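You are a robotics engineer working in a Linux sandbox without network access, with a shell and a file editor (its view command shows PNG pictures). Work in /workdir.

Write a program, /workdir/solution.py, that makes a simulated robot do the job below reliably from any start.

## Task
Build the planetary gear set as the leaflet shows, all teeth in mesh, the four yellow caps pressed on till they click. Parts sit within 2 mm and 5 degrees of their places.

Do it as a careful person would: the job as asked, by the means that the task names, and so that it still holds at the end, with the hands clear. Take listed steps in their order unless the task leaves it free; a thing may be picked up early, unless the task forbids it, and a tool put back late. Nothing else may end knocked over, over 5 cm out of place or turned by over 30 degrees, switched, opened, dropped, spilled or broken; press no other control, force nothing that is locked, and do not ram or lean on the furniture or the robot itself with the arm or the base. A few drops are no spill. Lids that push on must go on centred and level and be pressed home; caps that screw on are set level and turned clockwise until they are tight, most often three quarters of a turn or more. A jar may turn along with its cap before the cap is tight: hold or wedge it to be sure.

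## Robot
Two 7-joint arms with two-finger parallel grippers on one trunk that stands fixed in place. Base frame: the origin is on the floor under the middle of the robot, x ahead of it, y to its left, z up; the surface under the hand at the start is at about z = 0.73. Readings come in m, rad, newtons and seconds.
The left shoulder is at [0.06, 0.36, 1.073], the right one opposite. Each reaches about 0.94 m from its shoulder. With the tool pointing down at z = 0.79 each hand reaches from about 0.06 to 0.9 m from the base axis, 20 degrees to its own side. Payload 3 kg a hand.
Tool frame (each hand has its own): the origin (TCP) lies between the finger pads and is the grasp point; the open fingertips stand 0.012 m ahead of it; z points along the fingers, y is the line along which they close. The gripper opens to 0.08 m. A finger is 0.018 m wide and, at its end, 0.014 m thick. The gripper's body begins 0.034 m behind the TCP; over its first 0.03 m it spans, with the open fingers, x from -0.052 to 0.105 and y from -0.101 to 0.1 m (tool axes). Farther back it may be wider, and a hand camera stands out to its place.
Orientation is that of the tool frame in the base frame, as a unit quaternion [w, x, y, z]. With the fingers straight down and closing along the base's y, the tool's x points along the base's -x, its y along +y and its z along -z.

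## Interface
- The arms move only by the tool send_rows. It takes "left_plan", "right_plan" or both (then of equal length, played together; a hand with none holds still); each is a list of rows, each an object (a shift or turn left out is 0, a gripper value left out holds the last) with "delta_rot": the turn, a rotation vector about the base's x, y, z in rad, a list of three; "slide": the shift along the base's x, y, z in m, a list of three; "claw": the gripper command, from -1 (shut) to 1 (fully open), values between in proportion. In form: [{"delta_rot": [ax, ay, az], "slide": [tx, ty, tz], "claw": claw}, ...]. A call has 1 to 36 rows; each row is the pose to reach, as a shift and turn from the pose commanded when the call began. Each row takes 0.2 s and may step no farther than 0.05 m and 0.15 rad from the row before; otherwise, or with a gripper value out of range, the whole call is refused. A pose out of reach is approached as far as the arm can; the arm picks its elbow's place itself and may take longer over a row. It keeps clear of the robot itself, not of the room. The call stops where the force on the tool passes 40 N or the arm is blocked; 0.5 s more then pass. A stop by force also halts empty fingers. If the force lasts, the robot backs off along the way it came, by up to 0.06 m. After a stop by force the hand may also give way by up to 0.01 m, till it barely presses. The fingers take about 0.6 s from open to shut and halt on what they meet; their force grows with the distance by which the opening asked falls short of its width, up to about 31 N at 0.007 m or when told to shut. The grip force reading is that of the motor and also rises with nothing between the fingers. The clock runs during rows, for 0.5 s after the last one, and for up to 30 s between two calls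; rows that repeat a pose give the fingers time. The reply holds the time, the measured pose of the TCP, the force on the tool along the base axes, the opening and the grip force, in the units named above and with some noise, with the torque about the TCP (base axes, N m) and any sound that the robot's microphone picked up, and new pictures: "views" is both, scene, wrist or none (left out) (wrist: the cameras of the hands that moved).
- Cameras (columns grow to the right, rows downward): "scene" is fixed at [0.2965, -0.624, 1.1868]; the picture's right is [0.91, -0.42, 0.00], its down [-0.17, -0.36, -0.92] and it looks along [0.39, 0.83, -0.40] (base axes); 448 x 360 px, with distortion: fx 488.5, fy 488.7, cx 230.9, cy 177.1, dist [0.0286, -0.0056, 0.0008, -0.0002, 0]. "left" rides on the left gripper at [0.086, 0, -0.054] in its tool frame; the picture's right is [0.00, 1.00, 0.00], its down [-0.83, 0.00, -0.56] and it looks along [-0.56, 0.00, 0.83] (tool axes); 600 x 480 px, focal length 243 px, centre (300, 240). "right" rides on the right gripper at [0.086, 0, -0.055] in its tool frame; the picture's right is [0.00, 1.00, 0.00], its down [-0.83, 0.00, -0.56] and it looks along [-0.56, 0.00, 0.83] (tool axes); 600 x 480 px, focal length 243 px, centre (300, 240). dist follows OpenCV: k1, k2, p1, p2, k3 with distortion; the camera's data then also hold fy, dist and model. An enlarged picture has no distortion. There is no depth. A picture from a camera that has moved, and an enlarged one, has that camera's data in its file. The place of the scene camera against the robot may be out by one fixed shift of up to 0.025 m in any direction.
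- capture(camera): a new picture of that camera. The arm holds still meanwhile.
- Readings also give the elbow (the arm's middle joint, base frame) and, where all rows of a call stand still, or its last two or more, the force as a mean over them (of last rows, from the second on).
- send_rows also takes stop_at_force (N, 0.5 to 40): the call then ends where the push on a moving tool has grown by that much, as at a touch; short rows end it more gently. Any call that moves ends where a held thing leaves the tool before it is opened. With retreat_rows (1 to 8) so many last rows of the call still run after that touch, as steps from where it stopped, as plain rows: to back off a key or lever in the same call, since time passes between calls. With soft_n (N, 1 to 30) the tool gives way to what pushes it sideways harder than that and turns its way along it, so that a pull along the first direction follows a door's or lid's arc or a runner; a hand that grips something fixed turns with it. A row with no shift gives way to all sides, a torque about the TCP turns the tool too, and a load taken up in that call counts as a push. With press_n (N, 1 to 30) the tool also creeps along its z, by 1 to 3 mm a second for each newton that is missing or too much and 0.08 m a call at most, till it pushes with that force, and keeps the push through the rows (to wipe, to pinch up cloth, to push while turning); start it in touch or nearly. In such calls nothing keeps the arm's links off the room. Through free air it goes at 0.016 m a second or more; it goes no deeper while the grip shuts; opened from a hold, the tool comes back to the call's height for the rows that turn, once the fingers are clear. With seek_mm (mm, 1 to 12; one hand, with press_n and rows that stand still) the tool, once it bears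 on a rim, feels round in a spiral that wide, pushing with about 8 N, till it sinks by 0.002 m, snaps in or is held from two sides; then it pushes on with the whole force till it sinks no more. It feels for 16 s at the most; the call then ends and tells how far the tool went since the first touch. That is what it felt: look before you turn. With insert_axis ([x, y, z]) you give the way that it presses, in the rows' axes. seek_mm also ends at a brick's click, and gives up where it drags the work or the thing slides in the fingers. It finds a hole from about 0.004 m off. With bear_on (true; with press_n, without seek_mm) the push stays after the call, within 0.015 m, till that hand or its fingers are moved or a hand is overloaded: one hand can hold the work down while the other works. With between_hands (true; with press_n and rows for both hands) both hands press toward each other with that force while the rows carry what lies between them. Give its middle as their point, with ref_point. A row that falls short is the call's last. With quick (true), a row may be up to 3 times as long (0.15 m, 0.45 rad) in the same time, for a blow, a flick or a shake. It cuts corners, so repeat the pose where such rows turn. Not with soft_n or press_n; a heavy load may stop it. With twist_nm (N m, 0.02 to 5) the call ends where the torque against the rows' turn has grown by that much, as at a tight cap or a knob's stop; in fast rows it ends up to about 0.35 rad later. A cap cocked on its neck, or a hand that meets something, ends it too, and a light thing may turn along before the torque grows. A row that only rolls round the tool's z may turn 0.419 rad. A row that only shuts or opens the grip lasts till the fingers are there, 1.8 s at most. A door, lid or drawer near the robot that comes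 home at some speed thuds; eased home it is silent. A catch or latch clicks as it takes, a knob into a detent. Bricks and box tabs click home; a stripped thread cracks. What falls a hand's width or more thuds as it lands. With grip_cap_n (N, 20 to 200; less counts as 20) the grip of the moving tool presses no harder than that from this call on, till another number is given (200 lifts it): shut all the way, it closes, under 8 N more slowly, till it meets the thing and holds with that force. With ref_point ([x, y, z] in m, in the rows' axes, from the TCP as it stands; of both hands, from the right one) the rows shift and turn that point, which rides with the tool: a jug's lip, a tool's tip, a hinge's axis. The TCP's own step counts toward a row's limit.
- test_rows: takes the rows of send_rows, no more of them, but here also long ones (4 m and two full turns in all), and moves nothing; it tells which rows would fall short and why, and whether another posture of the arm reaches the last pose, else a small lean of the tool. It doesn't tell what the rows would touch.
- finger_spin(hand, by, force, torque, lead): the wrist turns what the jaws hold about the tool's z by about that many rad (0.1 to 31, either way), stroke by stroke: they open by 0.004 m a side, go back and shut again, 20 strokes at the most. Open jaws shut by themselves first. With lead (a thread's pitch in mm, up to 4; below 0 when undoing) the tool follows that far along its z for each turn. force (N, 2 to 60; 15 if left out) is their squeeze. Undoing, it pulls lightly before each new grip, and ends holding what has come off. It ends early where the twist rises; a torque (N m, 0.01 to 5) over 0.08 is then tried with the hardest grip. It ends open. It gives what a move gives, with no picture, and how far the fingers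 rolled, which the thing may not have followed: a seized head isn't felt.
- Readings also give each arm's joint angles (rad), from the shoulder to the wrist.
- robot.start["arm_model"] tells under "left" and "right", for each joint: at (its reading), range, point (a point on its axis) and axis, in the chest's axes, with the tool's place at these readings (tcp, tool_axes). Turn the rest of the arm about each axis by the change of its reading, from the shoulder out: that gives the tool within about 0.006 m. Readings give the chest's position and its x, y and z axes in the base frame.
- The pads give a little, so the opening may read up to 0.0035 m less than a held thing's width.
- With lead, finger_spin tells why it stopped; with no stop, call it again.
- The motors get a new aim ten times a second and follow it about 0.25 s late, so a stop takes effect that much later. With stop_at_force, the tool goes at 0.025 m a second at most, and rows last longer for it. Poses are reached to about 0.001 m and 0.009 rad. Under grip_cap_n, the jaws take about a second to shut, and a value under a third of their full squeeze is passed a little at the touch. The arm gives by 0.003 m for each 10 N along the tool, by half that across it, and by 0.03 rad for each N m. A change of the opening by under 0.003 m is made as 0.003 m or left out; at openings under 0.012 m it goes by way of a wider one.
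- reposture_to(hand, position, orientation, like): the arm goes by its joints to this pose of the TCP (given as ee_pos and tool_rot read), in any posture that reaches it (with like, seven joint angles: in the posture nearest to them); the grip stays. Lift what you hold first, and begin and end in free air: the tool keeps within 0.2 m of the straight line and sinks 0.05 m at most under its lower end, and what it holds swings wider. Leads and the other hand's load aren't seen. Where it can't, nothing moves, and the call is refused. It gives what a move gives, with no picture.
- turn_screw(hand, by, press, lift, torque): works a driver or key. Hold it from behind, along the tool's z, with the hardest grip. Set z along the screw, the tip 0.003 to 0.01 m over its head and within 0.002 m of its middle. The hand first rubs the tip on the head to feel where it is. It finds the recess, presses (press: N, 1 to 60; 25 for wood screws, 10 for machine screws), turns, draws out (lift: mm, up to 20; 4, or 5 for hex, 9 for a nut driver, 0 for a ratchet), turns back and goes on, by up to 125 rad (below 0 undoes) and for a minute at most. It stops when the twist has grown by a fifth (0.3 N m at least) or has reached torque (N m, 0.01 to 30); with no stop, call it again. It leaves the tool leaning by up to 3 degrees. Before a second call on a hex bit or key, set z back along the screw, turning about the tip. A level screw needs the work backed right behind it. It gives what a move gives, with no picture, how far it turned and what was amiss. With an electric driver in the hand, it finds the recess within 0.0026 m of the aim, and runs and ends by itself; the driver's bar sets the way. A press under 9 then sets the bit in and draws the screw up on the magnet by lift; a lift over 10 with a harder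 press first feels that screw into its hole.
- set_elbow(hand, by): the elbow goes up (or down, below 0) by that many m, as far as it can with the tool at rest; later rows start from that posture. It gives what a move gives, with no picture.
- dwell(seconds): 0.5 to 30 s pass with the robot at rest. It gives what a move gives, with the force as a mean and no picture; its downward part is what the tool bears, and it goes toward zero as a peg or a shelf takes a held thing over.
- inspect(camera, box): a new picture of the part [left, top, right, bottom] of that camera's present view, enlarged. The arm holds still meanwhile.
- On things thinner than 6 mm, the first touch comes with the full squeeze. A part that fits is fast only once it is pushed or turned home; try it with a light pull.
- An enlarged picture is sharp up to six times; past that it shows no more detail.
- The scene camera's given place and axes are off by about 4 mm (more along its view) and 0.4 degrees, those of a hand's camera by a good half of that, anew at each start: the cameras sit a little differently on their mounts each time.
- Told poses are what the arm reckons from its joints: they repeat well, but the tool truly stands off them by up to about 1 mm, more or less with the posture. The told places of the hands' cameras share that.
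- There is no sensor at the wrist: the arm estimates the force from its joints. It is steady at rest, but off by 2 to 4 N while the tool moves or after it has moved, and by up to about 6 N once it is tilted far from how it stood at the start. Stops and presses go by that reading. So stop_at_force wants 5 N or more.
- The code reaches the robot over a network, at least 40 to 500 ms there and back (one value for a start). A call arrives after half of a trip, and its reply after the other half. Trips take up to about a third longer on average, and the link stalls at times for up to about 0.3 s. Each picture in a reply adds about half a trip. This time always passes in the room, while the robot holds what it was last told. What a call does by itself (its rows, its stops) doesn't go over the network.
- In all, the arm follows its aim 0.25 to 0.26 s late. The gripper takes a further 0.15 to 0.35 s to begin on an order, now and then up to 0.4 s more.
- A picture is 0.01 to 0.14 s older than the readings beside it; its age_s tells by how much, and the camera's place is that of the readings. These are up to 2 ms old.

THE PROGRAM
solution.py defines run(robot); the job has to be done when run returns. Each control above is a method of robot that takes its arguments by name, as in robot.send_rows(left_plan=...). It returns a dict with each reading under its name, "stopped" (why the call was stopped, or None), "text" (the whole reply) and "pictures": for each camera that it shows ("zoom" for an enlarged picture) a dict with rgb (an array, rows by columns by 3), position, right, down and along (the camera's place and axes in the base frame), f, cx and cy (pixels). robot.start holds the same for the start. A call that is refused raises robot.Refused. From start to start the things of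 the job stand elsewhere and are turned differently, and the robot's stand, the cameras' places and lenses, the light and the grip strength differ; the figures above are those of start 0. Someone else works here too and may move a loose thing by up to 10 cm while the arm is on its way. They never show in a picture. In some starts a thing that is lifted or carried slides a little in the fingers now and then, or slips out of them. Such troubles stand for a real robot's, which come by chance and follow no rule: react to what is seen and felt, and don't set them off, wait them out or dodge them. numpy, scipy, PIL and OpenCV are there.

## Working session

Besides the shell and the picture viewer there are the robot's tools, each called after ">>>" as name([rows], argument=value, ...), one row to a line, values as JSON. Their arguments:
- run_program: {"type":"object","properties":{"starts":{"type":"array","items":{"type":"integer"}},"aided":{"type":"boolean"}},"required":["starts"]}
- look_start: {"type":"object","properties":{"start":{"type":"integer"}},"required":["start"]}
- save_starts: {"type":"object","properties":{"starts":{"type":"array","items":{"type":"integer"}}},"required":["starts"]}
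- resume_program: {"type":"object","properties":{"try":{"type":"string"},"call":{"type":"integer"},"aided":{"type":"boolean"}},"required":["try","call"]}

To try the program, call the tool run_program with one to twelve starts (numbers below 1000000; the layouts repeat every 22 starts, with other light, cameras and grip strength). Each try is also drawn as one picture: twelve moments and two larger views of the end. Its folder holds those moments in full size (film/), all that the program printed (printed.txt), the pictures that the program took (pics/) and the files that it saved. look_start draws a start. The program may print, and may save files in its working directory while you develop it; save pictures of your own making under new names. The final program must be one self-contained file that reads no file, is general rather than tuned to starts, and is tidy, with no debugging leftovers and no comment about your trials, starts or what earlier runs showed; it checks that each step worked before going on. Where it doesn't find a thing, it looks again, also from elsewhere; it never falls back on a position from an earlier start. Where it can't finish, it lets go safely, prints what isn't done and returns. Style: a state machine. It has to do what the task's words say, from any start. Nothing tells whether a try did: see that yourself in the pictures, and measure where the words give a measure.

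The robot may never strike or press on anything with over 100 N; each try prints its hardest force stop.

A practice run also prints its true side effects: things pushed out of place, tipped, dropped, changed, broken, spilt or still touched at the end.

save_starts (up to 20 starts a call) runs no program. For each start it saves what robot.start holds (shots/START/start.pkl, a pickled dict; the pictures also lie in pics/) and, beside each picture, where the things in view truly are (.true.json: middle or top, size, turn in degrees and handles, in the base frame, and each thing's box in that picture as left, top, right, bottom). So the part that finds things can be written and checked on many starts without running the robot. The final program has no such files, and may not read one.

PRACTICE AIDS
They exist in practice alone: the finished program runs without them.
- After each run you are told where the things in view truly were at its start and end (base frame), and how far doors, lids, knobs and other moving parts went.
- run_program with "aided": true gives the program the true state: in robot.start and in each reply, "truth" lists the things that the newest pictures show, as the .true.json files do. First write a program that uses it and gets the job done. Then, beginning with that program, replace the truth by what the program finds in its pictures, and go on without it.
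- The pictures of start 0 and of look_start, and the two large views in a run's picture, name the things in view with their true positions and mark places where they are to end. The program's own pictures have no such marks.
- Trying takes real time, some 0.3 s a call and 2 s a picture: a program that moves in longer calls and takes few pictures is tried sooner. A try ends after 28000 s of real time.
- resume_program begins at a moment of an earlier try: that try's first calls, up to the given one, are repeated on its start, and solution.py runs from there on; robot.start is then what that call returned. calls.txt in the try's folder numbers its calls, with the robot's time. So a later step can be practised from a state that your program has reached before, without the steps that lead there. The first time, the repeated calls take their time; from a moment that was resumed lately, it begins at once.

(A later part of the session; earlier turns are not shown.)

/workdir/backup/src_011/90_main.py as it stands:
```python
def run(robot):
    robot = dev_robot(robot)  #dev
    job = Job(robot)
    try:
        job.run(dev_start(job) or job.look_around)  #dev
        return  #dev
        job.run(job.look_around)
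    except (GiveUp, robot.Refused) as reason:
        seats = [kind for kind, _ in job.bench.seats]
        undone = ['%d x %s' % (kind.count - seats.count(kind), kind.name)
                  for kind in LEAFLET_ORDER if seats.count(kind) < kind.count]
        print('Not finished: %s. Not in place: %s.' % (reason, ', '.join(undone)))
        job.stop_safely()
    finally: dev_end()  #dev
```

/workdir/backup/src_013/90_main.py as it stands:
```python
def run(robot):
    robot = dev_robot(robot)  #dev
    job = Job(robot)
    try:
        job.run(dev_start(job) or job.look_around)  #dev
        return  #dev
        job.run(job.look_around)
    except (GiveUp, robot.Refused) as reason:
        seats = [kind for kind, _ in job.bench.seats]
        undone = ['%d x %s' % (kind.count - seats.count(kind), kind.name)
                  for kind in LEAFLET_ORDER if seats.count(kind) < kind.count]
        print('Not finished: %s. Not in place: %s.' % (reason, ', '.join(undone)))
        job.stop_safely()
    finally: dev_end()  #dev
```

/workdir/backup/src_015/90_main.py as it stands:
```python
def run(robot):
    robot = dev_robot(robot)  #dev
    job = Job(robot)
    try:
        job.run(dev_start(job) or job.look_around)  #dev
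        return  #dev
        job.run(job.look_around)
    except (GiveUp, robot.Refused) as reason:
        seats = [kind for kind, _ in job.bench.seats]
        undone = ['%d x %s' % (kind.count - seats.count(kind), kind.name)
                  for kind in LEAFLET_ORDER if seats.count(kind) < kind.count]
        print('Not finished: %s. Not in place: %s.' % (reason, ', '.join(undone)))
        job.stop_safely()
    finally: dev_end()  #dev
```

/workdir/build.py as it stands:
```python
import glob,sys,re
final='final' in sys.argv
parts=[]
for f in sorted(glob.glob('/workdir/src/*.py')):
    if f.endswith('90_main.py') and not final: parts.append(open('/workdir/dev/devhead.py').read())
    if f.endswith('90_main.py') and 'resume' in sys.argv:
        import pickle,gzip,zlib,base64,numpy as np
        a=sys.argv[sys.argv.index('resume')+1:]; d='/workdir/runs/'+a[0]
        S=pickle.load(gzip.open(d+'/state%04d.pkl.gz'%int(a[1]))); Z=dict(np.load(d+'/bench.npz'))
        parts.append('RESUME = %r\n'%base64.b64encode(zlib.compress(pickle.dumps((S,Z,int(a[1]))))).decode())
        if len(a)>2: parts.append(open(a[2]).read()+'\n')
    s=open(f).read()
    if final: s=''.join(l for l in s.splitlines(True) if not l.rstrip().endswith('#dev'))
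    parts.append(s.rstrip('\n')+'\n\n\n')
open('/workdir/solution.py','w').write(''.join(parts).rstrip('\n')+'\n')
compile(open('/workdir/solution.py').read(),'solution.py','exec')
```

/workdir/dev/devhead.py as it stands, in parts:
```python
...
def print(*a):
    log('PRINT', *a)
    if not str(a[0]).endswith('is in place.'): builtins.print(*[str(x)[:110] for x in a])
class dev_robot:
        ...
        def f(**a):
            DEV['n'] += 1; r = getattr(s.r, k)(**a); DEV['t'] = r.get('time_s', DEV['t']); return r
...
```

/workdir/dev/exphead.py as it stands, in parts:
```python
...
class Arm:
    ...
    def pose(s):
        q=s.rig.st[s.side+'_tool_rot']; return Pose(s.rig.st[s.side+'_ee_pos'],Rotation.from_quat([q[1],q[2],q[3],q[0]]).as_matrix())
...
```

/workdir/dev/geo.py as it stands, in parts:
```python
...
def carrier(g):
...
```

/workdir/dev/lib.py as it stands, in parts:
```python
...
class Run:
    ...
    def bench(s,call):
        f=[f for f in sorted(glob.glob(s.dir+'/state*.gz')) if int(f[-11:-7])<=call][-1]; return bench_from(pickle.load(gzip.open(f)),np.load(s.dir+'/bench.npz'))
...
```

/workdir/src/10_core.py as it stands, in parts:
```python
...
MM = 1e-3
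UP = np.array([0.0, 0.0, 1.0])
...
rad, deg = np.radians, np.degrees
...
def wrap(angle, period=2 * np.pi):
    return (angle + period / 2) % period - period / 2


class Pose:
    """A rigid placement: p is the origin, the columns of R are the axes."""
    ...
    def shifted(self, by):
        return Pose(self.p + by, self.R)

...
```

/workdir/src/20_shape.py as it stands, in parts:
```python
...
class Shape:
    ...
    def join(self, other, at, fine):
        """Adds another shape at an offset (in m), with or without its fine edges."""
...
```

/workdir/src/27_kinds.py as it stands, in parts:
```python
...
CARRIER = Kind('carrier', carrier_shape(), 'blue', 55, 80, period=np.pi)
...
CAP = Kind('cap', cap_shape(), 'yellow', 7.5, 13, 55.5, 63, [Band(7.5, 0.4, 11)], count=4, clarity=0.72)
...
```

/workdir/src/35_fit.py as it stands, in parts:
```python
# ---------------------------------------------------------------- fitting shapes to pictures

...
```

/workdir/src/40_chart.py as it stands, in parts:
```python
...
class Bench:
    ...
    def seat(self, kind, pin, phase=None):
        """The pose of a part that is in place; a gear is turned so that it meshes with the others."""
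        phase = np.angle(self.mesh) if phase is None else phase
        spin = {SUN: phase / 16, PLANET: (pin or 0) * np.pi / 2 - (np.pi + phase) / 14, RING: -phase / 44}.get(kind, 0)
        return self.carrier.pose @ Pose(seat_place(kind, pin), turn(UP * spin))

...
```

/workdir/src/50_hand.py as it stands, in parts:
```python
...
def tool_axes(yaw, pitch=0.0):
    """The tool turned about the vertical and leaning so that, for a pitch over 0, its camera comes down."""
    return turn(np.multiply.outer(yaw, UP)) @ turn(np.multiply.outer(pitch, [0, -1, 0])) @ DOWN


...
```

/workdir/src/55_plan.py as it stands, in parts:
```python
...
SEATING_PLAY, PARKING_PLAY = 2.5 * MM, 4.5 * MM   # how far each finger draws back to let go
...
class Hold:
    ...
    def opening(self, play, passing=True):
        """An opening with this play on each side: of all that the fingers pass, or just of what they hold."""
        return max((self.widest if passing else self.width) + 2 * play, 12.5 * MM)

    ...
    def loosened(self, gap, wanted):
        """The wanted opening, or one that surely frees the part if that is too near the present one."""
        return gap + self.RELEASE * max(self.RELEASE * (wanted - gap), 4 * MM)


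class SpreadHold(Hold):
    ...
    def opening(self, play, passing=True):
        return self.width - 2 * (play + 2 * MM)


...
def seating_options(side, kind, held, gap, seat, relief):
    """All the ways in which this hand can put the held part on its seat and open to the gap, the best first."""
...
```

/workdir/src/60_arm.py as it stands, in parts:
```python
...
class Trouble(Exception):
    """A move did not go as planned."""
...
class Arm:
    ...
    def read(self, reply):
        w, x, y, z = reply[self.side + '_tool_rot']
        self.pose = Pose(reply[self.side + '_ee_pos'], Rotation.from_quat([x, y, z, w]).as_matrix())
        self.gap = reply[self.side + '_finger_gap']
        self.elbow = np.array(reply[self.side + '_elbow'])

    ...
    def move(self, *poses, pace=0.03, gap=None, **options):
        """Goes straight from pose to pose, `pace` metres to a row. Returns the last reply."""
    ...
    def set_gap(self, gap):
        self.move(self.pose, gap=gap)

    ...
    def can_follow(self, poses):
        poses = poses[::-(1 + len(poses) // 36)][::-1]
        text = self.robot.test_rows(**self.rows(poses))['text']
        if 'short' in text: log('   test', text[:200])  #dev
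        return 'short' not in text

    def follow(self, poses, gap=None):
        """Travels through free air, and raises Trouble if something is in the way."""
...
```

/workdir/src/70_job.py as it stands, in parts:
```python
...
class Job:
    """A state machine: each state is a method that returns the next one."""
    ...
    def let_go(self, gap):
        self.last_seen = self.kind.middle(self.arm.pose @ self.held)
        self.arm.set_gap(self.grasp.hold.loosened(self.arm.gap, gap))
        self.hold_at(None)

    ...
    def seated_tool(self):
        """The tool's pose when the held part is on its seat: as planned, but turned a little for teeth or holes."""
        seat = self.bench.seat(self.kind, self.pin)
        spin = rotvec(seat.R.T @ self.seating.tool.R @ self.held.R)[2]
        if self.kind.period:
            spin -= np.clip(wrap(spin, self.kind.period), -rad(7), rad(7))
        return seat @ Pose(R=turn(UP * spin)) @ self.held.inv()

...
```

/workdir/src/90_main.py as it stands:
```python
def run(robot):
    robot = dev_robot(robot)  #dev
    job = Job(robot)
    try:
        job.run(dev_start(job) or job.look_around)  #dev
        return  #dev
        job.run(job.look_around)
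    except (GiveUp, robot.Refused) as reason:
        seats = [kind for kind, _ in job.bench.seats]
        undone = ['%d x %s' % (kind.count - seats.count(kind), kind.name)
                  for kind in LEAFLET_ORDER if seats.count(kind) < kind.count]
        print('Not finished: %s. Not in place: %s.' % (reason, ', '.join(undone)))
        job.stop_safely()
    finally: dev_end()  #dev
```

```bash
cd /workdir; cat > dev/faults.py <<'E'
# fault injection for practice runs only
FAULT = {}
def faults_init(job):
    if FAULT: return
    import zlib
    rng = FAULT['rng'] = np.random.default_rng(zlib.crc32(DEV['robot'].start['pictures']['left']['rgb'].tobytes()) + int(job.arms['left'].pose.p[1] * 1e4) % 1000)
    names = FAULT_NAMES
    FAULT['todo'] = [str(n) for n in rng.choice(names, FAULT_COUNT, replace=False)]
    FAULT['nth'] = int(rng.integers(4))
    print('FAULTS', ' '.join(FAULT['todo']), FAULT['nth'])
def due(job, name):
    if name in FAULT['todo'] and (job.kind.count == 1 or [k for k, _ in job.bench.seats].count(job.kind) >= FAULT['nth']):
        FAULT['todo'].remove(name); return True
_carry, _insert, _choose, _look_around = Job.carry, Job.insert, Job.choose, Job.look_around
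def look_around(self):
    faults_init(self); return _look_around(self)
def carry(self):
    faults_init(self)
    arm, kind, rng = self.arm, self.kind, FAULT['rng']; short = kind.name.replace('carrier ', '').replace('pilot ', '').split()[0]
    near = due(self, short + '@carrier'); far = not near and due(self, short + '@way')
    if near or far:
        relief = self.bench.relief(); gap = self.grasp.hold.opening(SEATING_PLAY, passing=False)
        o = seating_options(arm.side, kind, self.held, gap, self.bench.seat(kind, self.pin), relief)[0]
        route = arm.route(o.tool.shifted(UP * (CARRIER.height + 5 * MM - kind.seat)), relief)
        fine = [Pose(a.p + s * (b.p - a.p), a.R) for a, b in zip(route[:-1], route[1:]) for s in (0, .2, .4, .6, .8)] + route[-1:]
        D = np.array([np.linalg.norm((p.p - o.tool.p)[:2]) for p in fine])
        d = rng.uniform(8, 70) * MM if near else rng.uniform(0.1, max(D[0], 0.11))
        k = int(np.argmax(D < d)); arm.follow(route[:k // 5 + 1] + [fine[k]])
        print('DROP', short, 'at %.0f mm' % (D[k] * 1e3))
        arm.set_gap(self.grasp.hold.loosened(arm.gap, self.grasp.hold.opening(3.5 * MM))); arm.set_gap(self.grasp.hold.GRIP)
        raise Trouble('forced drop')
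    return _carry(self)
def insert(self):
    arm, kind = self.arm, self.kind
    if kind is CAP and due(self, 'nopress'):
        print('NOPRESS'); arm.move(self.seated_tool().shifted(UP * 2.5 * MM), pace=2.5 * MM, stop_at_force=6)
        self.let_go(self.seating.gap); arm.move(arm.pose.shifted(UP * 8 * MM), arm.pose.shifted(UP * (CARRIER.height + 25 * MM - kind.seat)), pace=8 * MM)
        return self.check
    return _insert(self)
def choose(self):
    faults_init(self)
    b = self.bench
    if 'push' in FAULT['todo'] and len(b.seats) >= 2 + 4 * FAULT['nth'] and self.held is None:
        FAULT['todo'].remove('push'); arm = self.arm; c = b.carrier.pose
        d = max([c.R[:, 0], -c.R[:, 0], c.R[:, 1], -c.R[:, 1]], key=lambda d: -d[0]); half = 0.075 if abs(d @ c.R[:, 0]) > .5 else 0.065
        p = c.p - d * (half + 0.018) + UP * 0.016 + np.cross(UP, d) * 0.015; yaw = wrap(np.arctan2(d[1], d[0]), np.pi)
        arm.set_gap(0); R = tool_axes(yaw, rad(-20))
        route = arm.route(Pose(p + UP * 0.1, R), b.relief())
        if route and arm.can_follow(route + [Pose(p, R)]):
            arm.follow(route); arm.move(Pose(p, R), pace=5 * MM, stop_at_force=10); arm.move(Pose(p + d * 0.05, R), pace=4 * MM); arm.move(Pose(p + d * 0.04, R), Pose(p + d * 0.04 + UP * .12, R)); print('PUSHED')
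    return _choose(self)
Job.carry, Job.insert, Job.choose, Job.look_around = carry, insert, choose, look_around
FAULT_NAMES = ['thrust@way', 'thrust@carrier', 'sun@carrier', 'bush@carrier', 'planet@carrier', 'ring@way', 'ring@carrier', 'plate@carrier', 'cap@carrier', 'cap@way', 'bearing@carrier', 'nopress', 'push']
FAULT_COUNT = 3
E
python3 - <<'E'
s=open('/workdir/build.py').read()
s=s.replace("    s=open(f).read()\n","    if f.endswith('90_main.py') and 'faults' in sys.argv: parts.append(open('/workdir/dev/faults.py').read()+'\\n\\n')\n    s=open(f).read()\n")
s=s.replace("a=sys.argv[sys.argv.index('resume')+1:]","a=[x for x in sys.argv[sys.argv.index('resume')+1:] if x!='faults']")
open('/workdir/build.py','w').write(s)
E
python3 build.py faults; cd /tmp; python3 -c "
import sys; sys.path.insert(0,'/workdir'); import solution"
```

```text
(no output)
```

>>> run_program(starts=[0,1,2,3,4,5,6,8,9,12,14,16])

```text
start 0: the program ran to its end; ended at 1055 s after 707 calls; force stops 0; side effects: none; picture: runs/016_start0/film.png
truly, at the start (base frame, m): planet carrier middle [0.707, 0.18, 0.77], turned -84.0 degrees; thrust ring middle [0.636, 0.339, 0.749], turned -87.0 degrees; sun gear middle [0.605, 0.587, 0.75], turned 36.0 degrees; ring gear middle [0.786, 0.506, 0.754], turned 96.0 degrees; carrier plate middle [0.792, 0.345, 0.746], turned 98.0 degrees; pilot bearing middle [0.577, 0.516, 0.744], turned 129.0 degrees; flanged bush middle [0.821, 0.04, 0.748], turned 78.0 degrees; planet gear middle [0.627, 0.059, 0.746], turned -87.0 degrees; flanged bush middle [0.672, -0.07, 0.748], turned 6.0 degrees; planet gear middle [0.827, -0.017, 0.746], turned 111.0 degrees; flanged bush middle [0.576, -0.116, 0.739], turned -18.0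 degrees; planet gear middle [0.811, -0.12, 0.746], turned -20.0 degrees; flanged bush middle [0.74, -0.219, 0.739], turned 175.0 degrees; planet gear middle [0.76, 0.07, 0.744], turned -171.0 degrees; retaining cap middle [0.752, -0.022, 0.745], turned 95.0 degrees; retaining cap middle [0.763, -0.149, 0.745], turned -30.0 degrees
truly, at the end (base frame, m): planet carrier middle [0.707, 0.18, 0.77], turned -84.0 degrees; thrust ring middle [0.707, 0.18, 0.764], turned -67.0 degrees; sun gear middle [0.707, 0.18, 0.781], turned -83.0 degrees; ring gear middle [0.707, 0.18, 0.777], turned 47.0 degrees; carrier plate middle [0.707, 0.18, 0.788], turned 6.0 degrees; pilot bearing middle [0.707, 0.18, 0.802], turned 137.0 degrees; flanged bush middle [0.71, 0.15, 0.771], turned 38.0 degrees; planet gear middle [0.704, 0.209, 0.773], turned -123.0 degrees; flanged bush middle [0.737, 0.183, 0.771], turned 37.0 degrees; planet gear middle [0.71, 0.151, 0.773], turned 160.0 degrees; flanged bush middle [0.704, 0.21, 0.771], turned -74.0 degrees; planet gear middle [0.737, 0.183, 0.773], turned 45.0 degrees; flanged bush middle [0.677, 0.177, 0.771], turned 123.0 degrees; planet gear middle [0.678, 0.177, 0.773], turned 121.0 degrees; retaining cap middle [0.737, 0.183, 0.792], turned 124.0 degrees; retaining cap middle [0.677, 0.177, 0.792], turned -141.0 degrees
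FAULTS plate@carrier thrust@way cap@carrier 1
DROP thrust at 105 mm
Trouble: forced drop
DROP plate at 5 mm
Trouble: forced drop
DROP cap at 49 mm
Trouble: forced drop
The gear set is built.

start 1: the program ran to its end; ended at 1139 s after 678 calls; force stops 0; side effects: none; picture: runs/016_start1/film.png
truly, at the start (base frame, m): planet carrier middle [0.67, 0.085, 0.77], turned -90.0 degrees; thrust ring middle [0.641, 0.242, 0.749], turned -89.0 degrees; sun gear middle [0.715, 0.192, 0.75], turned 103.0 degrees; ring gear middle [0.81, 0.422, 0.754], turned 1.0 degrees; carrier plate middle [0.804, 0.292, 0.746], turned -100.0 degrees; pilot bearing middle [0.583, 0.393, 0.742], turned -57.0 degrees; flanged bush middle [0.822, -0.269, 0.748], turned 14.0 degrees; planet gear middle [0.579, -0.098, 0.742], turned 127.0 degrees; flanged bush middle [0.792, -0.057, 0.748], turned 2.0 degrees; planet gear middle [0.576, -0.251, 0.742], turned -105.0 degrees; flanged bush middle [0.758, -0.226, 0.748], turned -166.0 degrees; planet gear middle [0.591, -0.028, 0.743], turned 83.0 degrees; flanged bush middle [0.827, -0.155, 0.748], turned 27.0 degrees; planet gear middle [0.723, -0.299, 0.746], turned -104.0 degrees; retaining cap middle [0.605, -0.338, 0.736], turned -59.0 degrees; retaining cap middle [0.757, -0.077, 0.745], turned -36.0 degrees
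truly, at the end (base frame, m): planet carrier middle [0.67, 0.085, 0.77], turned -90.0 degrees; thrust ring middle [0.67, 0.085, 0.764], turned -55.0 degrees; sun gear middle [0.67, 0.085, 0.781], turned 140.0 degrees; ring gear middle [0.67, 0.086, 0.777], turned -43.0 degrees; carrier plate middle [0.67, 0.086, 0.788], turned 180.0 degrees; pilot bearing middle [0.67, 0.085, 0.802], turned -86.0 degrees; flanged bush middle [0.64, 0.085, 0.771], turned 20.0 degrees; planet gear middle [0.64, 0.085, 0.773], turned 108.0 degrees; flanged bush middle [0.67, 0.115, 0.771], turned 46.0 degrees; planet gear middle [0.67, 0.116, 0.773], turned -5.0 degrees; flanged bush middle [0.7, 0.085, 0.771], turned -162.0 degrees; planet gear middle [0.67, 0.055, 0.773], turned 71.0 degrees; flanged bush middle [0.67, 0.055, 0.771], turned 94.0 degrees; planet gear middle [0.7, 0.085, 0.773], turned -94.0 degrees; retaining cap middle [0.67, 0.055, 0.792], turned 12.0 degrees; retaining cap middle [0.7, 0.085, 0.792], turned -52.0 degrees
FAULTS cap@carrier planet@carrier thrust@carrier 3
DROP thrust at 32 mm
Trouble: forced drop
DROP planet at 28 mm
Trouble: forced drop
DROP cap at 29 mm
Trouble: forced drop
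The gear set is built.

start 2: the program ran to its end; ended at 972 s after 618 calls; force stops 0; side effects: none; picture: runs/016_start2/film.png
truly, at the start (base frame, m): planet carrier middle [0.67, 0.035, 0.77], turned -90.0 degrees; thrust ring middle [0.636, 0.2, 0.749], turned -92.0 degrees; sun gear middle [0.834, 0.158, 0.751], turned -71.0 degrees; ring gear middle [0.75, 0.363, 0.754], turned -92.0 degrees; carrier plate middle [0.71, 0.221, 0.746], turned -171.0 degrees; pilot bearing middle [0.605, 0.295, 0.744], turned 174.0 degrees; flanged bush middle [0.68, -0.248, 0.748], turned -102.0 degrees; planet gear middle [0.577, -0.135, 0.742], turned -108.0 degrees; flanged bush middle [0.587, -0.27, 0.748], turned -170.0 degrees; planet gear middle [0.818, -0.242, 0.746], turned 105.0 degrees; flanged bush middle [0.714, -0.144, 0.748], turned 102.0 degrees; planet gear middle [0.742, -0.366, 0.741], turned 35.0 degrees; flanged bush middle [0.679, -0.308, 0.748], turned -115.0 degrees; planet gear middle [0.577, -0.193, 0.743], turned 129.0 degrees; retaining cap middle [0.821, -0.198, 0.745], turned -2.0 degrees; retaining cap middle [0.677, -0.106, 0.745], turned -34.0 degrees
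truly, at the end (base frame, m): planet carrier middle [0.67, 0.035, 0.77], turned -90.0 degrees; thrust ring middle [0.67, 0.035, 0.764], turned -122.0 degrees; sun gear middle [0.67, 0.035, 0.781], turned -156.0 degrees; ring gear middle [0.67, 0.036, 0.777], turned -132.0 degrees; carrier plate middle [0.67, 0.035, 0.788], turned 90.0 degrees; pilot bearing middle [0.67, 0.035, 0.802], turned -60.0 degrees; flanged bush middle [0.67, 0.005, 0.771], turned -48.0 degrees; planet gear middle [0.64, 0.036, 0.773], turned -93.0 degrees; planet gear middle [0.7, 0.035, 0.773], turned 89.0 degrees; flanged bush middle [0.7, 0.035, 0.771], turned 97.0 degrees; planet gear middle [0.67, 0.005, 0.773], turned 22.0 degrees; planet gear middle [0.67, 0.065, 0.773], turned -156.0 degrees; retaining cap middle [0.67, 0.005, 0.792], turned 70.0 degrees; retaining cap middle [0.7, 0.035, 0.792], turned -74.0 degrees; retaining cap middle [0.64, 0.035, 0.792], turned 121.0 degrees; retaining cap middle [0.67, 0.065, 0.792], turned -173.0 degrees
FAULTS bearing@carrier plate@carrier sun@carrier 2
DROP sun at 28 mm
Trouble: forced drop
DROP plate at 11 mm
Trouble: forced drop
DROP bearing at 43 mm
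Trouble: forced drop
The gear set is built.

start 3: the program ran to its end; ended at 1027 s after 625 calls; force stops 0; side effects: none; picture: runs/016_start3/film.png
truly, at the start (base frame, m): planet carrier middle [0.578, 0.127, 0.77], turned -16.0 degrees; thrust ring middle [0.587, 0.292, 0.749], turned -92.0 degrees; sun gear middle [0.591, 0.453, 0.754], turned 29.0 degrees; ring gear middle [0.699, 0.487, 0.754], turned 9.0 degrees; carrier plate middle [0.737, 0.258, 0.746], turned 80.0 degrees; pilot bearing middle [0.524, 0.394, 0.739], turned -57.0 degrees; flanged bush middle [0.662, -0.088, 0.748], turned -19.0 degrees; planet gear middle [0.652, -0.152, 0.746], turned 81.0 degrees; flanged bush middle [0.756, -0.244, 0.748], turned -92.0 degrees; planet gear middle [0.787, -0.156, 0.743], turned -171.0 degrees; flanged bush middle [0.529, -0.225, 0.743], turned 51.0 degrees; planet gear middle [0.579, -0.163, 0.746], turned -79.0 degrees; flanged bush middle [0.722, -0.028, 0.748], turned 28.0 degrees; planet gear middle [0.76, 0.029, 0.741], turned -113.0 degrees; retaining cap middle [0.619, 0.014, 0.745], turned 98.0 degrees; retaining cap middle [0.592, -0.054, 0.745], turned -58.0 degrees
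truly, at the end (base frame, m): planet carrier middle [0.578, 0.127, 0.77], turned -15.0 degrees; thrust ring middle [0.578, 0.127, 0.764], turned -145.0 degrees; sun gear middle [0.578, 0.127, 0.781], turned 143.0 degrees; ring gear middle [0.579, 0.128, 0.777], turned -58.0 degrees; carrier plate middle [0.578, 0.127, 0.788], turned -106.0 degrees; pilot bearing middle [0.564, 0.157, 0.79], turned -127.0 degrees; flanged bush middle [0.586, 0.156, 0.771], turned -72.0 degrees; planet gear middle [0.607, 0.119, 0.773], turned 49.0 degrees; flanged bush middle [0.57, 0.098, 0.771], turned -37.0 degrees; planet gear middle [0.55, 0.135, 0.773], turned 172.0 degrees; flanged bush middle [0.549, 0.135, 0.771], turned 21.0 degrees; planet gear middle [0.586, 0.156, 0.773], turned -19.0 degrees; flanged bush middle [0.607, 0.119, 0.771], turned 35.0 degrees; planet gear middle [0.57, 0.098, 0.773], turned 113.0 degrees; retaining cap middle [0.57, 0.098, 0.792], turned 45.0 degrees; retaining cap middle [0.586, 0.156, 0.792], turned -126.0 degrees
FAULTS sun@carrier plate@carrier bearing@carrier 3
DROP sun at 38 mm
Trouble: forced drop
DROP plate at 23 mm
Trouble: forced drop
DROP bearing at 27 mm
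Trouble: forced drop
Not finished: no hand can take the pilot bearing. Not in place: 1 x pilot bearing.

start 4: the program ran to its end; ended at 1095 s after 753 calls; force stops 0; side effects: none; picture: runs/016_start4/film.png
truly, at the start (base frame, m): planet carrier middle [0.725, 0.079, 0.77], turned -11.0 degrees; thrust ring middle [0.64, 0.24, 0.749], turned -90.0 degrees; sun gear middle [0.84, 0.262, 0.751], turned 104.0 degrees; ring gear middle [0.605, 0.411, 0.754], turned -34.0 degrees; carrier plate middle [0.74, 0.473, 0.746], turned -7.0 degrees; pilot bearing middle [0.834, 0.341, 0.743], turned 176.0 degrees; flanged bush middle [0.575, -0.262, 0.739], turned 78.0 degrees; planet gear middle [0.636, -0.313, 0.743], turned 99.0 degrees; flanged bush middle [0.605, -0.025, 0.743], turned -11.0 degrees; planet gear middle [0.618, -0.14, 0.746], turned -122.0 degrees; flanged bush middle [0.604, -0.09, 0.748], turned -148.0 degrees; planet gear middle [0.843, -0.206, 0.745], turned -34.0 degrees; flanged bush middle [0.694, -0.063, 0.748], turned -18.0 degrees; planet gear middle [0.644, -0.239, 0.746], turned 70.0 degrees; retaining cap middle [0.872, -0.156, 0.738], turned -150.0 degrees; retaining cap middle [0.833, -0.3, 0.745], turned -163.0 degrees
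truly, at the end (base frame, m): planet carrier middle [0.725, 0.079, 0.77], turned -11.0 degrees; thrust ring middle [0.725, 0.08, 0.764], turned -135.0 degrees; sun gear middle [0.725, 0.079, 0.781], turned -14.0 degrees; ring gear middle [0.725, 0.08, 0.777], turned -67.0 degrees; carrier plate middle [0.725, 0.079, 0.788], turned -101.0 degrees; pilot bearing middle [0.725, 0.079, 0.802], turned -178.0 degrees; planet gear middle [0.719, 0.05, 0.773], turned -136.0 degrees; flanged bush middle [0.696, 0.085, 0.771], turned 66.0 degrees; planet gear middle [0.755, 0.074, 0.773], turned -97.0 degrees; flanged bush middle [0.731, 0.109, 0.771], turned 162.0 degrees; planet gear middle [0.696, 0.085, 0.773], turned 107.0 degrees; flanged bush middle [0.755, 0.074, 0.771], turned -9.0 degrees; planet gear middle [0.731, 0.109, 0.773], turned 43.0 degrees; retaining cap middle [0.696, 0.085, 0.792], turned 20.0 degrees; retaining cap middle [0.731, 0.109, 0.792], turned -94.0 degrees; retaining cap middle [0.754, 0.074, 0.792], turned 149.0 degrees
FAULTS bearing@carrier push ring@carrier 3
Trouble: stopped in row 6 (right hand): the held thing left the tool; the commanded pose is now the measured one
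Trouble: stopped in row 5 (left hand): the held thing left the tool; the commanded pose is now the measured one
DROP ring at 41 mm
Trouble: forced drop
DROP bearing at 44 mm
Trouble: forced drop
The gear set is built.

start 5: the program ran to its end; ended at 905 s after 665 calls; force stops 0; side effects: none; picture: runs/016_start5/film.png
truly, at the start (base frame, m): planet carrier middle [0.62, -0.015, 0.77], turned -90.0 degrees; thrust ring middle [0.592, 0.139, 0.749], turned -90.0 degrees; sun gear middle [0.544, 0.329, 0.754], turned 75.0 degrees; ring gear middle [0.701, 0.35, 0.754], turned -74.0 degrees; carrier plate middle [0.758, 0.093, 0.744], turned -8.0 degrees; pilot bearing middle [0.529, 0.131, 0.74], turned -99.0 degrees; flanged bush middle [0.791, -0.361, 0.743], turned -86.0 degrees; planet gear middle [0.677, -0.136, 0.746], turned -104.0 degrees; flanged bush middle [0.77, -0.268, 0.748], turned 19.0 degrees; planet gear middle [0.534, -0.323, 0.744], turned 150.0 degrees; flanged bush middle [0.609, -0.112, 0.738], turned 21.0 degrees; planet gear middle [0.652, -0.351, 0.746], turned 2.0 degrees; flanged bush middle [0.692, -0.295, 0.748], turned 167.0 degrees; planet gear middle [0.664, -0.403, 0.746], turned 136.0 degrees; retaining cap middle [0.777, -0.196, 0.745], turned 25.0 degrees; retaining cap middle [0.583, -0.334, 0.745], turned -150.0 degrees
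truly, at the end (base frame, m): planet carrier middle [0.62, -0.015, 0.77], turned -90.0 degrees; thrust ring middle [0.62, -0.015, 0.764], turned -55.0 degrees; sun gear middle [0.62, -0.015, 0.781], turned 47.0 degrees; ring gear middle [0.62, -0.015, 0.777], turned -123.0 degrees; carrier plate middle [0.62, -0.015, 0.788], turned -90.0 degrees; pilot bearing middle [0.529, 0.131, 0.74], turned -99.0 degrees; planet gear middle [0.62, 0.015, 0.773], turned -26.0 degrees; flanged bush middle [0.65, -0.015, 0.771], turned 26.0 degrees; planet gear middle [0.59, -0.015, 0.773], turned 164.0 degrees; flanged bush middle [0.59, -0.015, 0.771], turned -167.0 degrees; planet gear middle [0.65, -0.015, 0.773], turned 38.0 degrees; planet gear middle [0.62, -0.045, 0.773], turned -130.0 degrees; retaining cap middle [0.62, 0.015, 0.792], turned 99.0 degrees; retaining cap middle [0.65, -0.015, 0.792], turned -154.0 degrees; retaining cap middle [0.62, -0.045, 0.792], turned 28.0 degrees; retaining cap middle [0.59, -0.015, 0.793], turned -76.0 degrees
FAULTS thrust@way bearing@carrier nopress 3
DROP thrust at 105 mm
Trouble: forced drop
NOPRESS
Not finished: the cap could not be put in its place. Not in place: 1 x cap, 1 x pilot bearing.

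start 6: the program ran to its end; ended at 1071 s after 668 calls; force stops 0; side effects: none; picture: runs/016_start6/film.png
truly, at the start (base frame, m): planet carrier middle [0.72, 0.135, 0.77], turned -90.0 degrees; thrust ring middle [0.69, 0.29, 0.749], turned -90.0 degrees; sun gear middle [0.895, 0.462, 0.75], turned -37.0 degrees; ring gear middle [0.792, 0.333, 0.754], turned -12.0 degrees; carrier plate middle [0.646, 0.36, 0.746], turned 177.0 degrees; pilot bearing middle [0.695, 0.54, 0.739], turned -48.0 degrees; flanged bush middle [0.771, -0.078, 0.748], turned 180.0 degrees; planet gear middle [0.646, -0.268, 0.742], turned 85.0 degrees; flanged bush middle [0.746, -0.023, 0.748], turned 129.0 degrees; planet gear middle [0.826, 0.027, 0.742], turned -93.0 degrees; flanged bush middle [0.703, -0.254, 0.748], turned -178.0 degrees; planet gear middle [0.886, -0.094, 0.744], turned -164.0 degrees; flanged bush middle [0.832, -0.266, 0.743], turned -94.0 degrees; planet gear middle [0.627, -0.195, 0.742], turned -157.0 degrees; retaining cap middle [0.662, -0.129, 0.745], turned -23.0 degrees; retaining cap middle [0.695, -0.077, 0.745], turned -34.0 degrees
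truly, at the end (base frame, m): planet carrier middle [0.72, 0.135, 0.77], turned -90.0 degrees; thrust ring middle [0.72, 0.135, 0.764], turned -126.0 degrees; sun gear middle [0.72, 0.135, 0.781], turned -1.0 degrees; ring gear middle [0.72, 0.136, 0.777], turned -147.0 degrees; carrier plate middle [0.72, 0.135, 0.788], turned 90.0 degrees; pilot bearing middle [0.72, 0.135, 0.802], turned 173.0 degrees; flanged bush middle [0.75, 0.135, 0.771], turned -150.0 degrees; planet gear middle [0.75, 0.135, 0.773], turned 92.0 degrees; flanged bush middle [0.72, 0.165, 0.771], turned 89.0 degrees; planet gear middle [0.72, 0.106, 0.773], turned -26.0 degrees; flanged bush middle [0.72, 0.105, 0.771], turned -123.0 degrees; planet gear middle [0.69, 0.135, 0.773], turned -116.0 degrees; flanged bush middle [0.69, 0.135, 0.771], turned -1.0 degrees; planet gear middle [0.72, 0.165, 0.773], turned 131.0 degrees; retaining cap middle [0.72, 0.165, 0.792], turned -80.0 degrees; retaining cap middle [0.75, 0.135, 0.792], turned -1.0 degrees
FAULTS cap@way planet@carrier ring@carrier 3
DROP planet at 50 mm
Trouble: forced drop
DROP ring at 37 mm
Trouble: forced drop
DROP cap at 117 mm
Trouble: forced drop
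The gear set is built.

start 8: the program ran to its end; ended at 766 s after 554 calls; force stops 0; side effects: none; picture: runs/016_start8/film.png
truly, at the start (base frame, m): planet carrier middle [0.656, 0.083, 0.77], turned 123.0 degrees; thrust ring middle [0.632, 0.261, 0.749], turned -97.0 degrees; sun gear middle [0.646, 0.416, 0.754], turned 134.0 degrees; ring gear middle [0.834, 0.424, 0.754], turned -92.0 degrees; carrier plate middle [0.783, 0.261, 0.746], turned -102.0 degrees; pilot bearing middle [0.698, 0.319, 0.744], turned -147.0 degrees; flanged bush middle [0.578, -0.31, 0.739], turned 153.0 degrees; planet gear middle [0.822, -0.119, 0.746], turned -47.0 degrees; flanged bush middle [0.627, -0.167, 0.748], turned -24.0 degrees; planet gear middle [0.775, -0.197, 0.746], turned 1.0 degrees; flanged bush middle [0.813, -0.33, 0.738], turned 167.0 degrees; planet gear middle [0.658, -0.052, 0.746], turned 163.0 degrees; flanged bush middle [0.663, -0.294, 0.748], turned -136.0 degrees; planet gear middle [0.814, -0.023, 0.742], turned 71.0 degrees; retaining cap middle [0.634, -0.219, 0.745], turned -47.0 degrees; retaining cap middle [0.723, -0.089, 0.745], turned -171.0 degrees
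truly, at the end (base frame, m): planet carrier middle [0.656, 0.083, 0.77], turned 123.0 degrees; thrust ring middle [0.656, 0.083, 0.764], turned -111.0 degrees; sun gear middle [0.656, 0.083, 0.781], turned 120.0 degrees; ring gear middle [0.657, 0.083, 0.777], turned -89.0 degrees; carrier plate middle [0.656, 0.084, 0.788], turned -148.0 degrees; pilot bearing middle [0.698, 0.319, 0.744], turned -147.0 degrees; flanged bush middle [0.64, 0.109, 0.771], turned -122.0 degrees; planet gear middle [0.64, 0.109, 0.773], turned 62.0 degrees; flanged bush middle [0.672, 0.058, 0.771], turned -86.0 degrees; planet gear middle [0.672, 0.058, 0.773], turned 114.0 degrees; flanged bush middle [0.631, 0.067, 0.771], turned 3.0 degrees; planet gear middle [0.682, 0.099, 0.773], turned -131.0 degrees; flanged bush middle [0.681, 0.099, 0.771], turned -110.0 degrees; planet gear middle [0.631, 0.067, 0.773], turned 76.0 degrees; retaining cap middle [0.64, 0.109, 0.792], turned 61.0 degrees; retaining cap middle [0.672, 0.058, 0.792], turned -174.0 degrees
FAULTS ring@way cap@carrier cap@way 1
Trouble: stopped in row 12 (right hand): the held thing left the tool; the commanded pose is now the measured one
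DROP ring at 296 mm
Trouble: forced drop
DROP cap at 68 mm
Trouble: forced drop
DROP cap at 110 mm
Trouble: forced drop
Not finished: no hand can take the cap. Not in place: 1 x cap, 1 x pilot bearing.

start 9: the program ran to its end; ended at 774 s after 508 calls; force stops 0; side effects: none; picture: runs/016_start9/film.png
truly, at the start (base frame, m): planet carrier middle [0.687, 0.044, 0.77], turned -63.0 degrees; thrust ring middle [0.64, 0.19, 0.749], turned -90.0 degrees; sun gear middle [0.702, 0.322, 0.754], turned 106.0 degrees; ring gear middle [0.844, 0.348, 0.752], turned 13.0 degrees; carrier plate middle [0.758, 0.208, 0.746], turned 101.0 degrees; pilot bearing middle [0.617, 0.269, 0.744], turned -12.0 degrees; flanged bush middle [0.764, -0.238, 0.748], turned -82.0 degrees; planet gear middle [0.805, -0.125, 0.746], turned -174.0 degrees; flanged bush middle [0.789, -0.17, 0.748], turned -83.0 degrees; planet gear middle [0.825, -0.269, 0.746], turned 119.0 degrees; flanged bush middle [0.671, -0.223, 0.748], turned 171.0 degrees; planet gear middle [0.611, -0.078, 0.743], turned -105.0 degrees; flanged bush middle [0.576, -0.237, 0.739], turned -170.0 degrees; planet gear middle [0.597, -0.18, 0.746], turned 141.0 degrees; retaining cap middle [0.617, -0.326, 0.745], turned 44.0 degrees; retaining cap middle [0.751, -0.149, 0.745], turned -84.0 degrees
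truly, at the end (base frame, m): planet carrier middle [0.687, 0.044, 0.77], turned -63.0 degrees; thrust ring middle [0.687, 0.044, 0.764], turned -167.0 degrees; sun gear middle [0.687, 0.044, 0.781], turned 96.0 degrees; ring gear middle [0.687, 0.045, 0.777], turned 1.0 degrees; carrier plate middle [0.734, 0.139, 0.74], turned -171.0 degrees; pilot bearing middle [0.617, 0.269, 0.744], turned -12.0 degrees; flanged bush middle [0.701, 0.018, 0.771], turned -47.0 degrees; planet gear middle [0.701, 0.018, 0.773], turned -79.0 degrees; flanged bush middle [0.674, 0.071, 0.771], turned 9.0 degrees; planet gear middle [0.714, 0.058, 0.773], turned 142.0 degrees; flanged bush middle [0.714, 0.058, 0.771], turned -164.0 degrees; planet gear middle [0.66, 0.031, 0.773], turned -169.0 degrees; flanged bush middle [0.66, 0.031, 0.771], turned -140.0 degrees; planet gear middle [0.674, 0.071, 0.773], turned 76.0 degrees; retaining cap middle [0.617, -0.326, 0.745], turned 44.0 degrees; retaining cap middle [0.751, -0.149, 0.745], turned -84.0 degrees
FAULTS ring@way thrust@carrier bush@carrier 1
DROP thrust at 41 mm
Trouble: forced drop
DROP bush at 60 mm
Trouble: forced drop
DROP ring at 194 mm
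Trouble: forced drop
Trouble: stopped in row 8 (left hand): the held thing left the tool; the commanded pose is now the measured one
Trouble: the fingers did not close on the carrier plate as planned
Trouble: the fingers did not close on the carrier plate as planned
Trouble: the fingers did not close on the carrier plate as planned
Trouble: the fingers did not close on the carrier plate as planned
Trouble: the fingers did not close on the carrier plate as planned
Not finished: the carrier plate could not be put in its place. Not in place: 1 x carrier plate, 4 x cap, 1 x p

start 12: the program ran to its end; ended at 763 s after 533 calls; force stops 0; side effects: none; picture: runs/016_start12/film.png
truly, at the start (base frame, m): planet carrier middle [0.62, 0.085, 0.77], turned -90.0 degrees; thrust ring middle [0.588, 0.242, 0.749], turned -87.0 degrees; sun gear middle [0.659, 0.197, 0.751], turned 42.0 degrees; ring gear middle [0.542, 0.363, 0.754], turned 61.0 degrees; carrier plate middle [0.681, 0.385, 0.746], turned -62.0 degrees; pilot bearing middle [0.542, 0.2, 0.741], turned 106.0 degrees; flanged bush middle [0.846, -0.194, 0.739], turned -113.0 degrees; planet gear middle [0.723, -0.205, 0.746], turned -23.0 degrees; flanged bush middle [0.652, -0.062, 0.748], turned 87.0 degrees; planet gear middle [0.779, -0.11, 0.746], turned 5.0 degrees; flanged bush middle [0.562, -0.094, 0.748], turned -160.0 degrees; planet gear middle [0.605, -0.274, 0.746], turned -158.0 degrees; flanged bush middle [0.739, -0.28, 0.748], turned 52.0 degrees; planet gear middle [0.791, -0.191, 0.742], turned -58.0 degrees; retaining cap middle [0.66, -0.175, 0.745], turned 153.0 degrees; retaining cap middle [0.638, -0.23, 0.745], turned -4.0 degrees
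truly, at the end (base frame, m): planet carrier middle [0.62, 0.085, 0.77], turned -90.0 degrees; thrust ring middle [0.62, 0.085, 0.764], turned -118.0 degrees; sun gear middle [0.62, 0.085, 0.781], turned 30.0 degrees; ring gear middle [0.62, 0.085, 0.777], turned 22.0 degrees; carrier plate middle [0.62, 0.085, 0.788], turned -91.0 degrees; pilot bearing middle [0.62, 0.085, 0.802], turned 121.0 degrees; flanged bush middle [0.59, 0.085, 0.771], turned -121.0 degrees; planet gear middle [0.59, 0.085, 0.773], turned -73.0 degrees; flanged bush middle [0.62, 0.115, 0.771], turned 51.0 degrees; planet gear middle [0.62, 0.115, 0.773], turned 68.0 degrees; flanged bush middle [0.65, 0.085, 0.771], turned -176.0 degrees; planet gear middle [0.65, 0.085, 0.773], turned -150.0 degrees; flanged bush middle [0.62, 0.055, 0.771], turned 120.0 degrees; planet gear middle [0.62, 0.056, 0.773], turned -8.0 degrees; retaining cap middle [0.62, 0.115, 0.792], turned -138.0 degrees; retaining cap middle [0.59, 0.085, 0.792], turned -20.0 degrees
FAULTS sun@carrier planet@carrier bearing@carrier 0
DROP sun at 51 mm
Trouble: forced drop
DROP planet at 5 mm
Trouble: forced drop
DROP bearing at 68 mm
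Trouble: forced drop
The gear set is built.

start 14: the program ran to its end; ended at 810 s after 569 calls; force stops 0; side effects: none; picture: runs/016_start14/film.png
truly, at the start (base frame, m): planet carrier middle [0.589, 0.033, 0.77], turned 88.0 degrees; thrust ring middle [0.59, 0.19, 0.749], turned -90.0 degrees; sun gear middle [0.581, 0.441, 0.75], turned 149.0 degrees; ring gear middle [0.703, 0.279, 0.754], turned -87.0 degrees; carrier plate middle [0.756, 0.156, 0.746], turned 114.0 degrees; pilot bearing middle [0.537, 0.206, 0.743], turned -138.0 degrees; flanged bush middle [0.595, -0.199, 0.748], turned -59.0 degrees; planet gear middle [0.533, -0.29, 0.743], turned -139.0 degrees; flanged bush middle [0.63, -0.365, 0.739], turned 7.0 degrees; planet gear middle [0.538, -0.087, 0.743], turned -69.0 degrees; flanged bush middle [0.659, -0.193, 0.748], turned -117.0 degrees; planet gear middle [0.785, -0.296, 0.744], turned 171.0 degrees; flanged bush middle [0.725, -0.268, 0.748], turned -172.0 degrees; planet gear middle [0.66, -0.319, 0.746], turned -90.0 degrees; retaining cap middle [0.753, -0.369, 0.736], turned -35.0 degrees; retaining cap middle [0.621, -0.282, 0.745], turned 94.0 degrees
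truly, at the end (base frame, m): planet carrier middle [0.589, 0.033, 0.77], turned 88.0 degrees; thrust ring middle [0.589, 0.033, 0.764], turned -118.0 degrees; sun gear middle [0.589, 0.033, 0.781], turned 17.0 degrees; ring gear middle [0.59, 0.034, 0.777], turned -25.0 degrees; carrier plate middle [0.589, 0.033, 0.788], turned 88.0 degrees; pilot bearing middle [0.589, 0.033, 0.802], turned 171.0 degrees; flanged bush middle [0.559, 0.034, 0.771], turned 165.0 degrees; planet gear middle [0.588, 0.004, 0.773], turned -73.0 degrees; planet gear middle [0.59, 0.063, 0.773], turned 50.0 degrees; flanged bush middle [0.59, 0.063, 0.771], turned -59.0 degrees; planet gear middle [0.559, 0.035, 0.773], turned 166.0 degrees; flanged bush middle [0.619, 0.032, 0.771], turned -168.0 degrees; planet gear middle [0.619, 0.033, 0.773], turned -85.0 degrees; retaining cap middle [0.559, 0.034, 0.792], turned 53.0 degrees; retaining cap middle [0.59, 0.063, 0.792], turned 165.0 degrees; retaining cap middle [0.588, 0.003, 0.792], turned -50.0 degrees
FAULTS bush@carrier ring@carrier plate@carrier 2
DROP bush at 31 mm
Trouble: forced drop
DROP ring at 49 mm
Trouble: forced drop
DROP plate at 31 mm
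Trouble: forced drop
The gear set is built.

start 16: the program ran to its end; ended at 523 s after 338 calls; force stops 0; side effects: pl sun on the floor; picture: runs/016_start16/film.png
truly, at the start (base frame, m): planet carrier middle [0.609, 0.011, 0.77], turned 88.0 degrees; thrust ring middle [0.59, 0.195, 0.749], turned -92.0 degrees; sun gear middle [0.55, 0.418, 0.754], turned -112.0 degrees; ring gear middle [0.716, 0.391, 0.754], turned 21.0 degrees; carrier plate middle [0.729, 0.187, 0.746], turned 50.0 degrees; pilot bearing middle [0.536, 0.334, 0.741], turned 120.0 degrees; flanged bush middle [0.544, -0.118, 0.748], turned -169.0 degrees; planet gear middle [0.622, -0.223, 0.746], turned -56.0 degrees; flanged bush middle [0.679, -0.276, 0.748], turned -23.0 degrees; planet gear middle [0.682, -0.198, 0.746], turned -157.0 degrees; flanged bush middle [0.53, -0.229, 0.739], turned -81.0 degrees; planet gear middle [0.784, -0.195, 0.745], turned -98.0 degrees; flanged bush middle [0.707, -0.351, 0.748], turned -17.0 degrees; planet gear middle [0.768, -0.353, 0.746], turned 67.0 degrees; retaining cap middle [0.548, -0.159, 0.745], turned -71.0 degrees; retaining cap middle [0.546, -0.368, 0.736], turned -144.0 degrees
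truly, at the end (base frame, m): planet carrier middle [0.609, 0.011, 0.77], turned 88.0 degrees; thrust ring middle [0.609, 0.011, 0.764], turned -119.0 degrees; sun gear middle [-0.475, 0.625, 0.016], turned 26.0 degrees; ring gear middle [0.716, 0.391, 0.754], turned 21.0 degrees; carrier plate middle [0.729, 0.187, 0.746], turned 50.0 degrees; pilot bearing middle [0.536, 0.334, 0.741], turned 120.0 degrees; flanged bush middle [0.544, -0.118, 0.748], turned -169.0 degrees; planet gear middle [0.622, -0.223, 0.746], turned -56.0 degrees; flanged bush middle [0.679, -0.276, 0.748], turned -23.0 degrees; planet gear middle [0.682, -0.198, 0.746], turned -157.0 degrees; flanged bush middle [0.53, -0.229, 0.739], turned -81.0 degrees; planet gear middle [0.784, -0.195, 0.745], turned -98.0 degrees; flanged bush middle [0.707, -0.351, 0.748], turned -17.0 degrees; planet gear middle [0.768, -0.353, 0.746], turned 67.0 degrees; retaining cap middle [0.548, -0.159, 0.745], turned -71.0 degrees; retaining cap middle [0.546, -0.368, 0.736], turned -144.0 degrees
FAULTS nopress cap@way sun@carrier 3
DROP sun at 18 mm
Trouble: forced drop
Not finished: a sun gear is missing. Not in place: 1 x sun gear, 4 x bush, 4 x planet gear, 1 x ring gear, 1 x
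```

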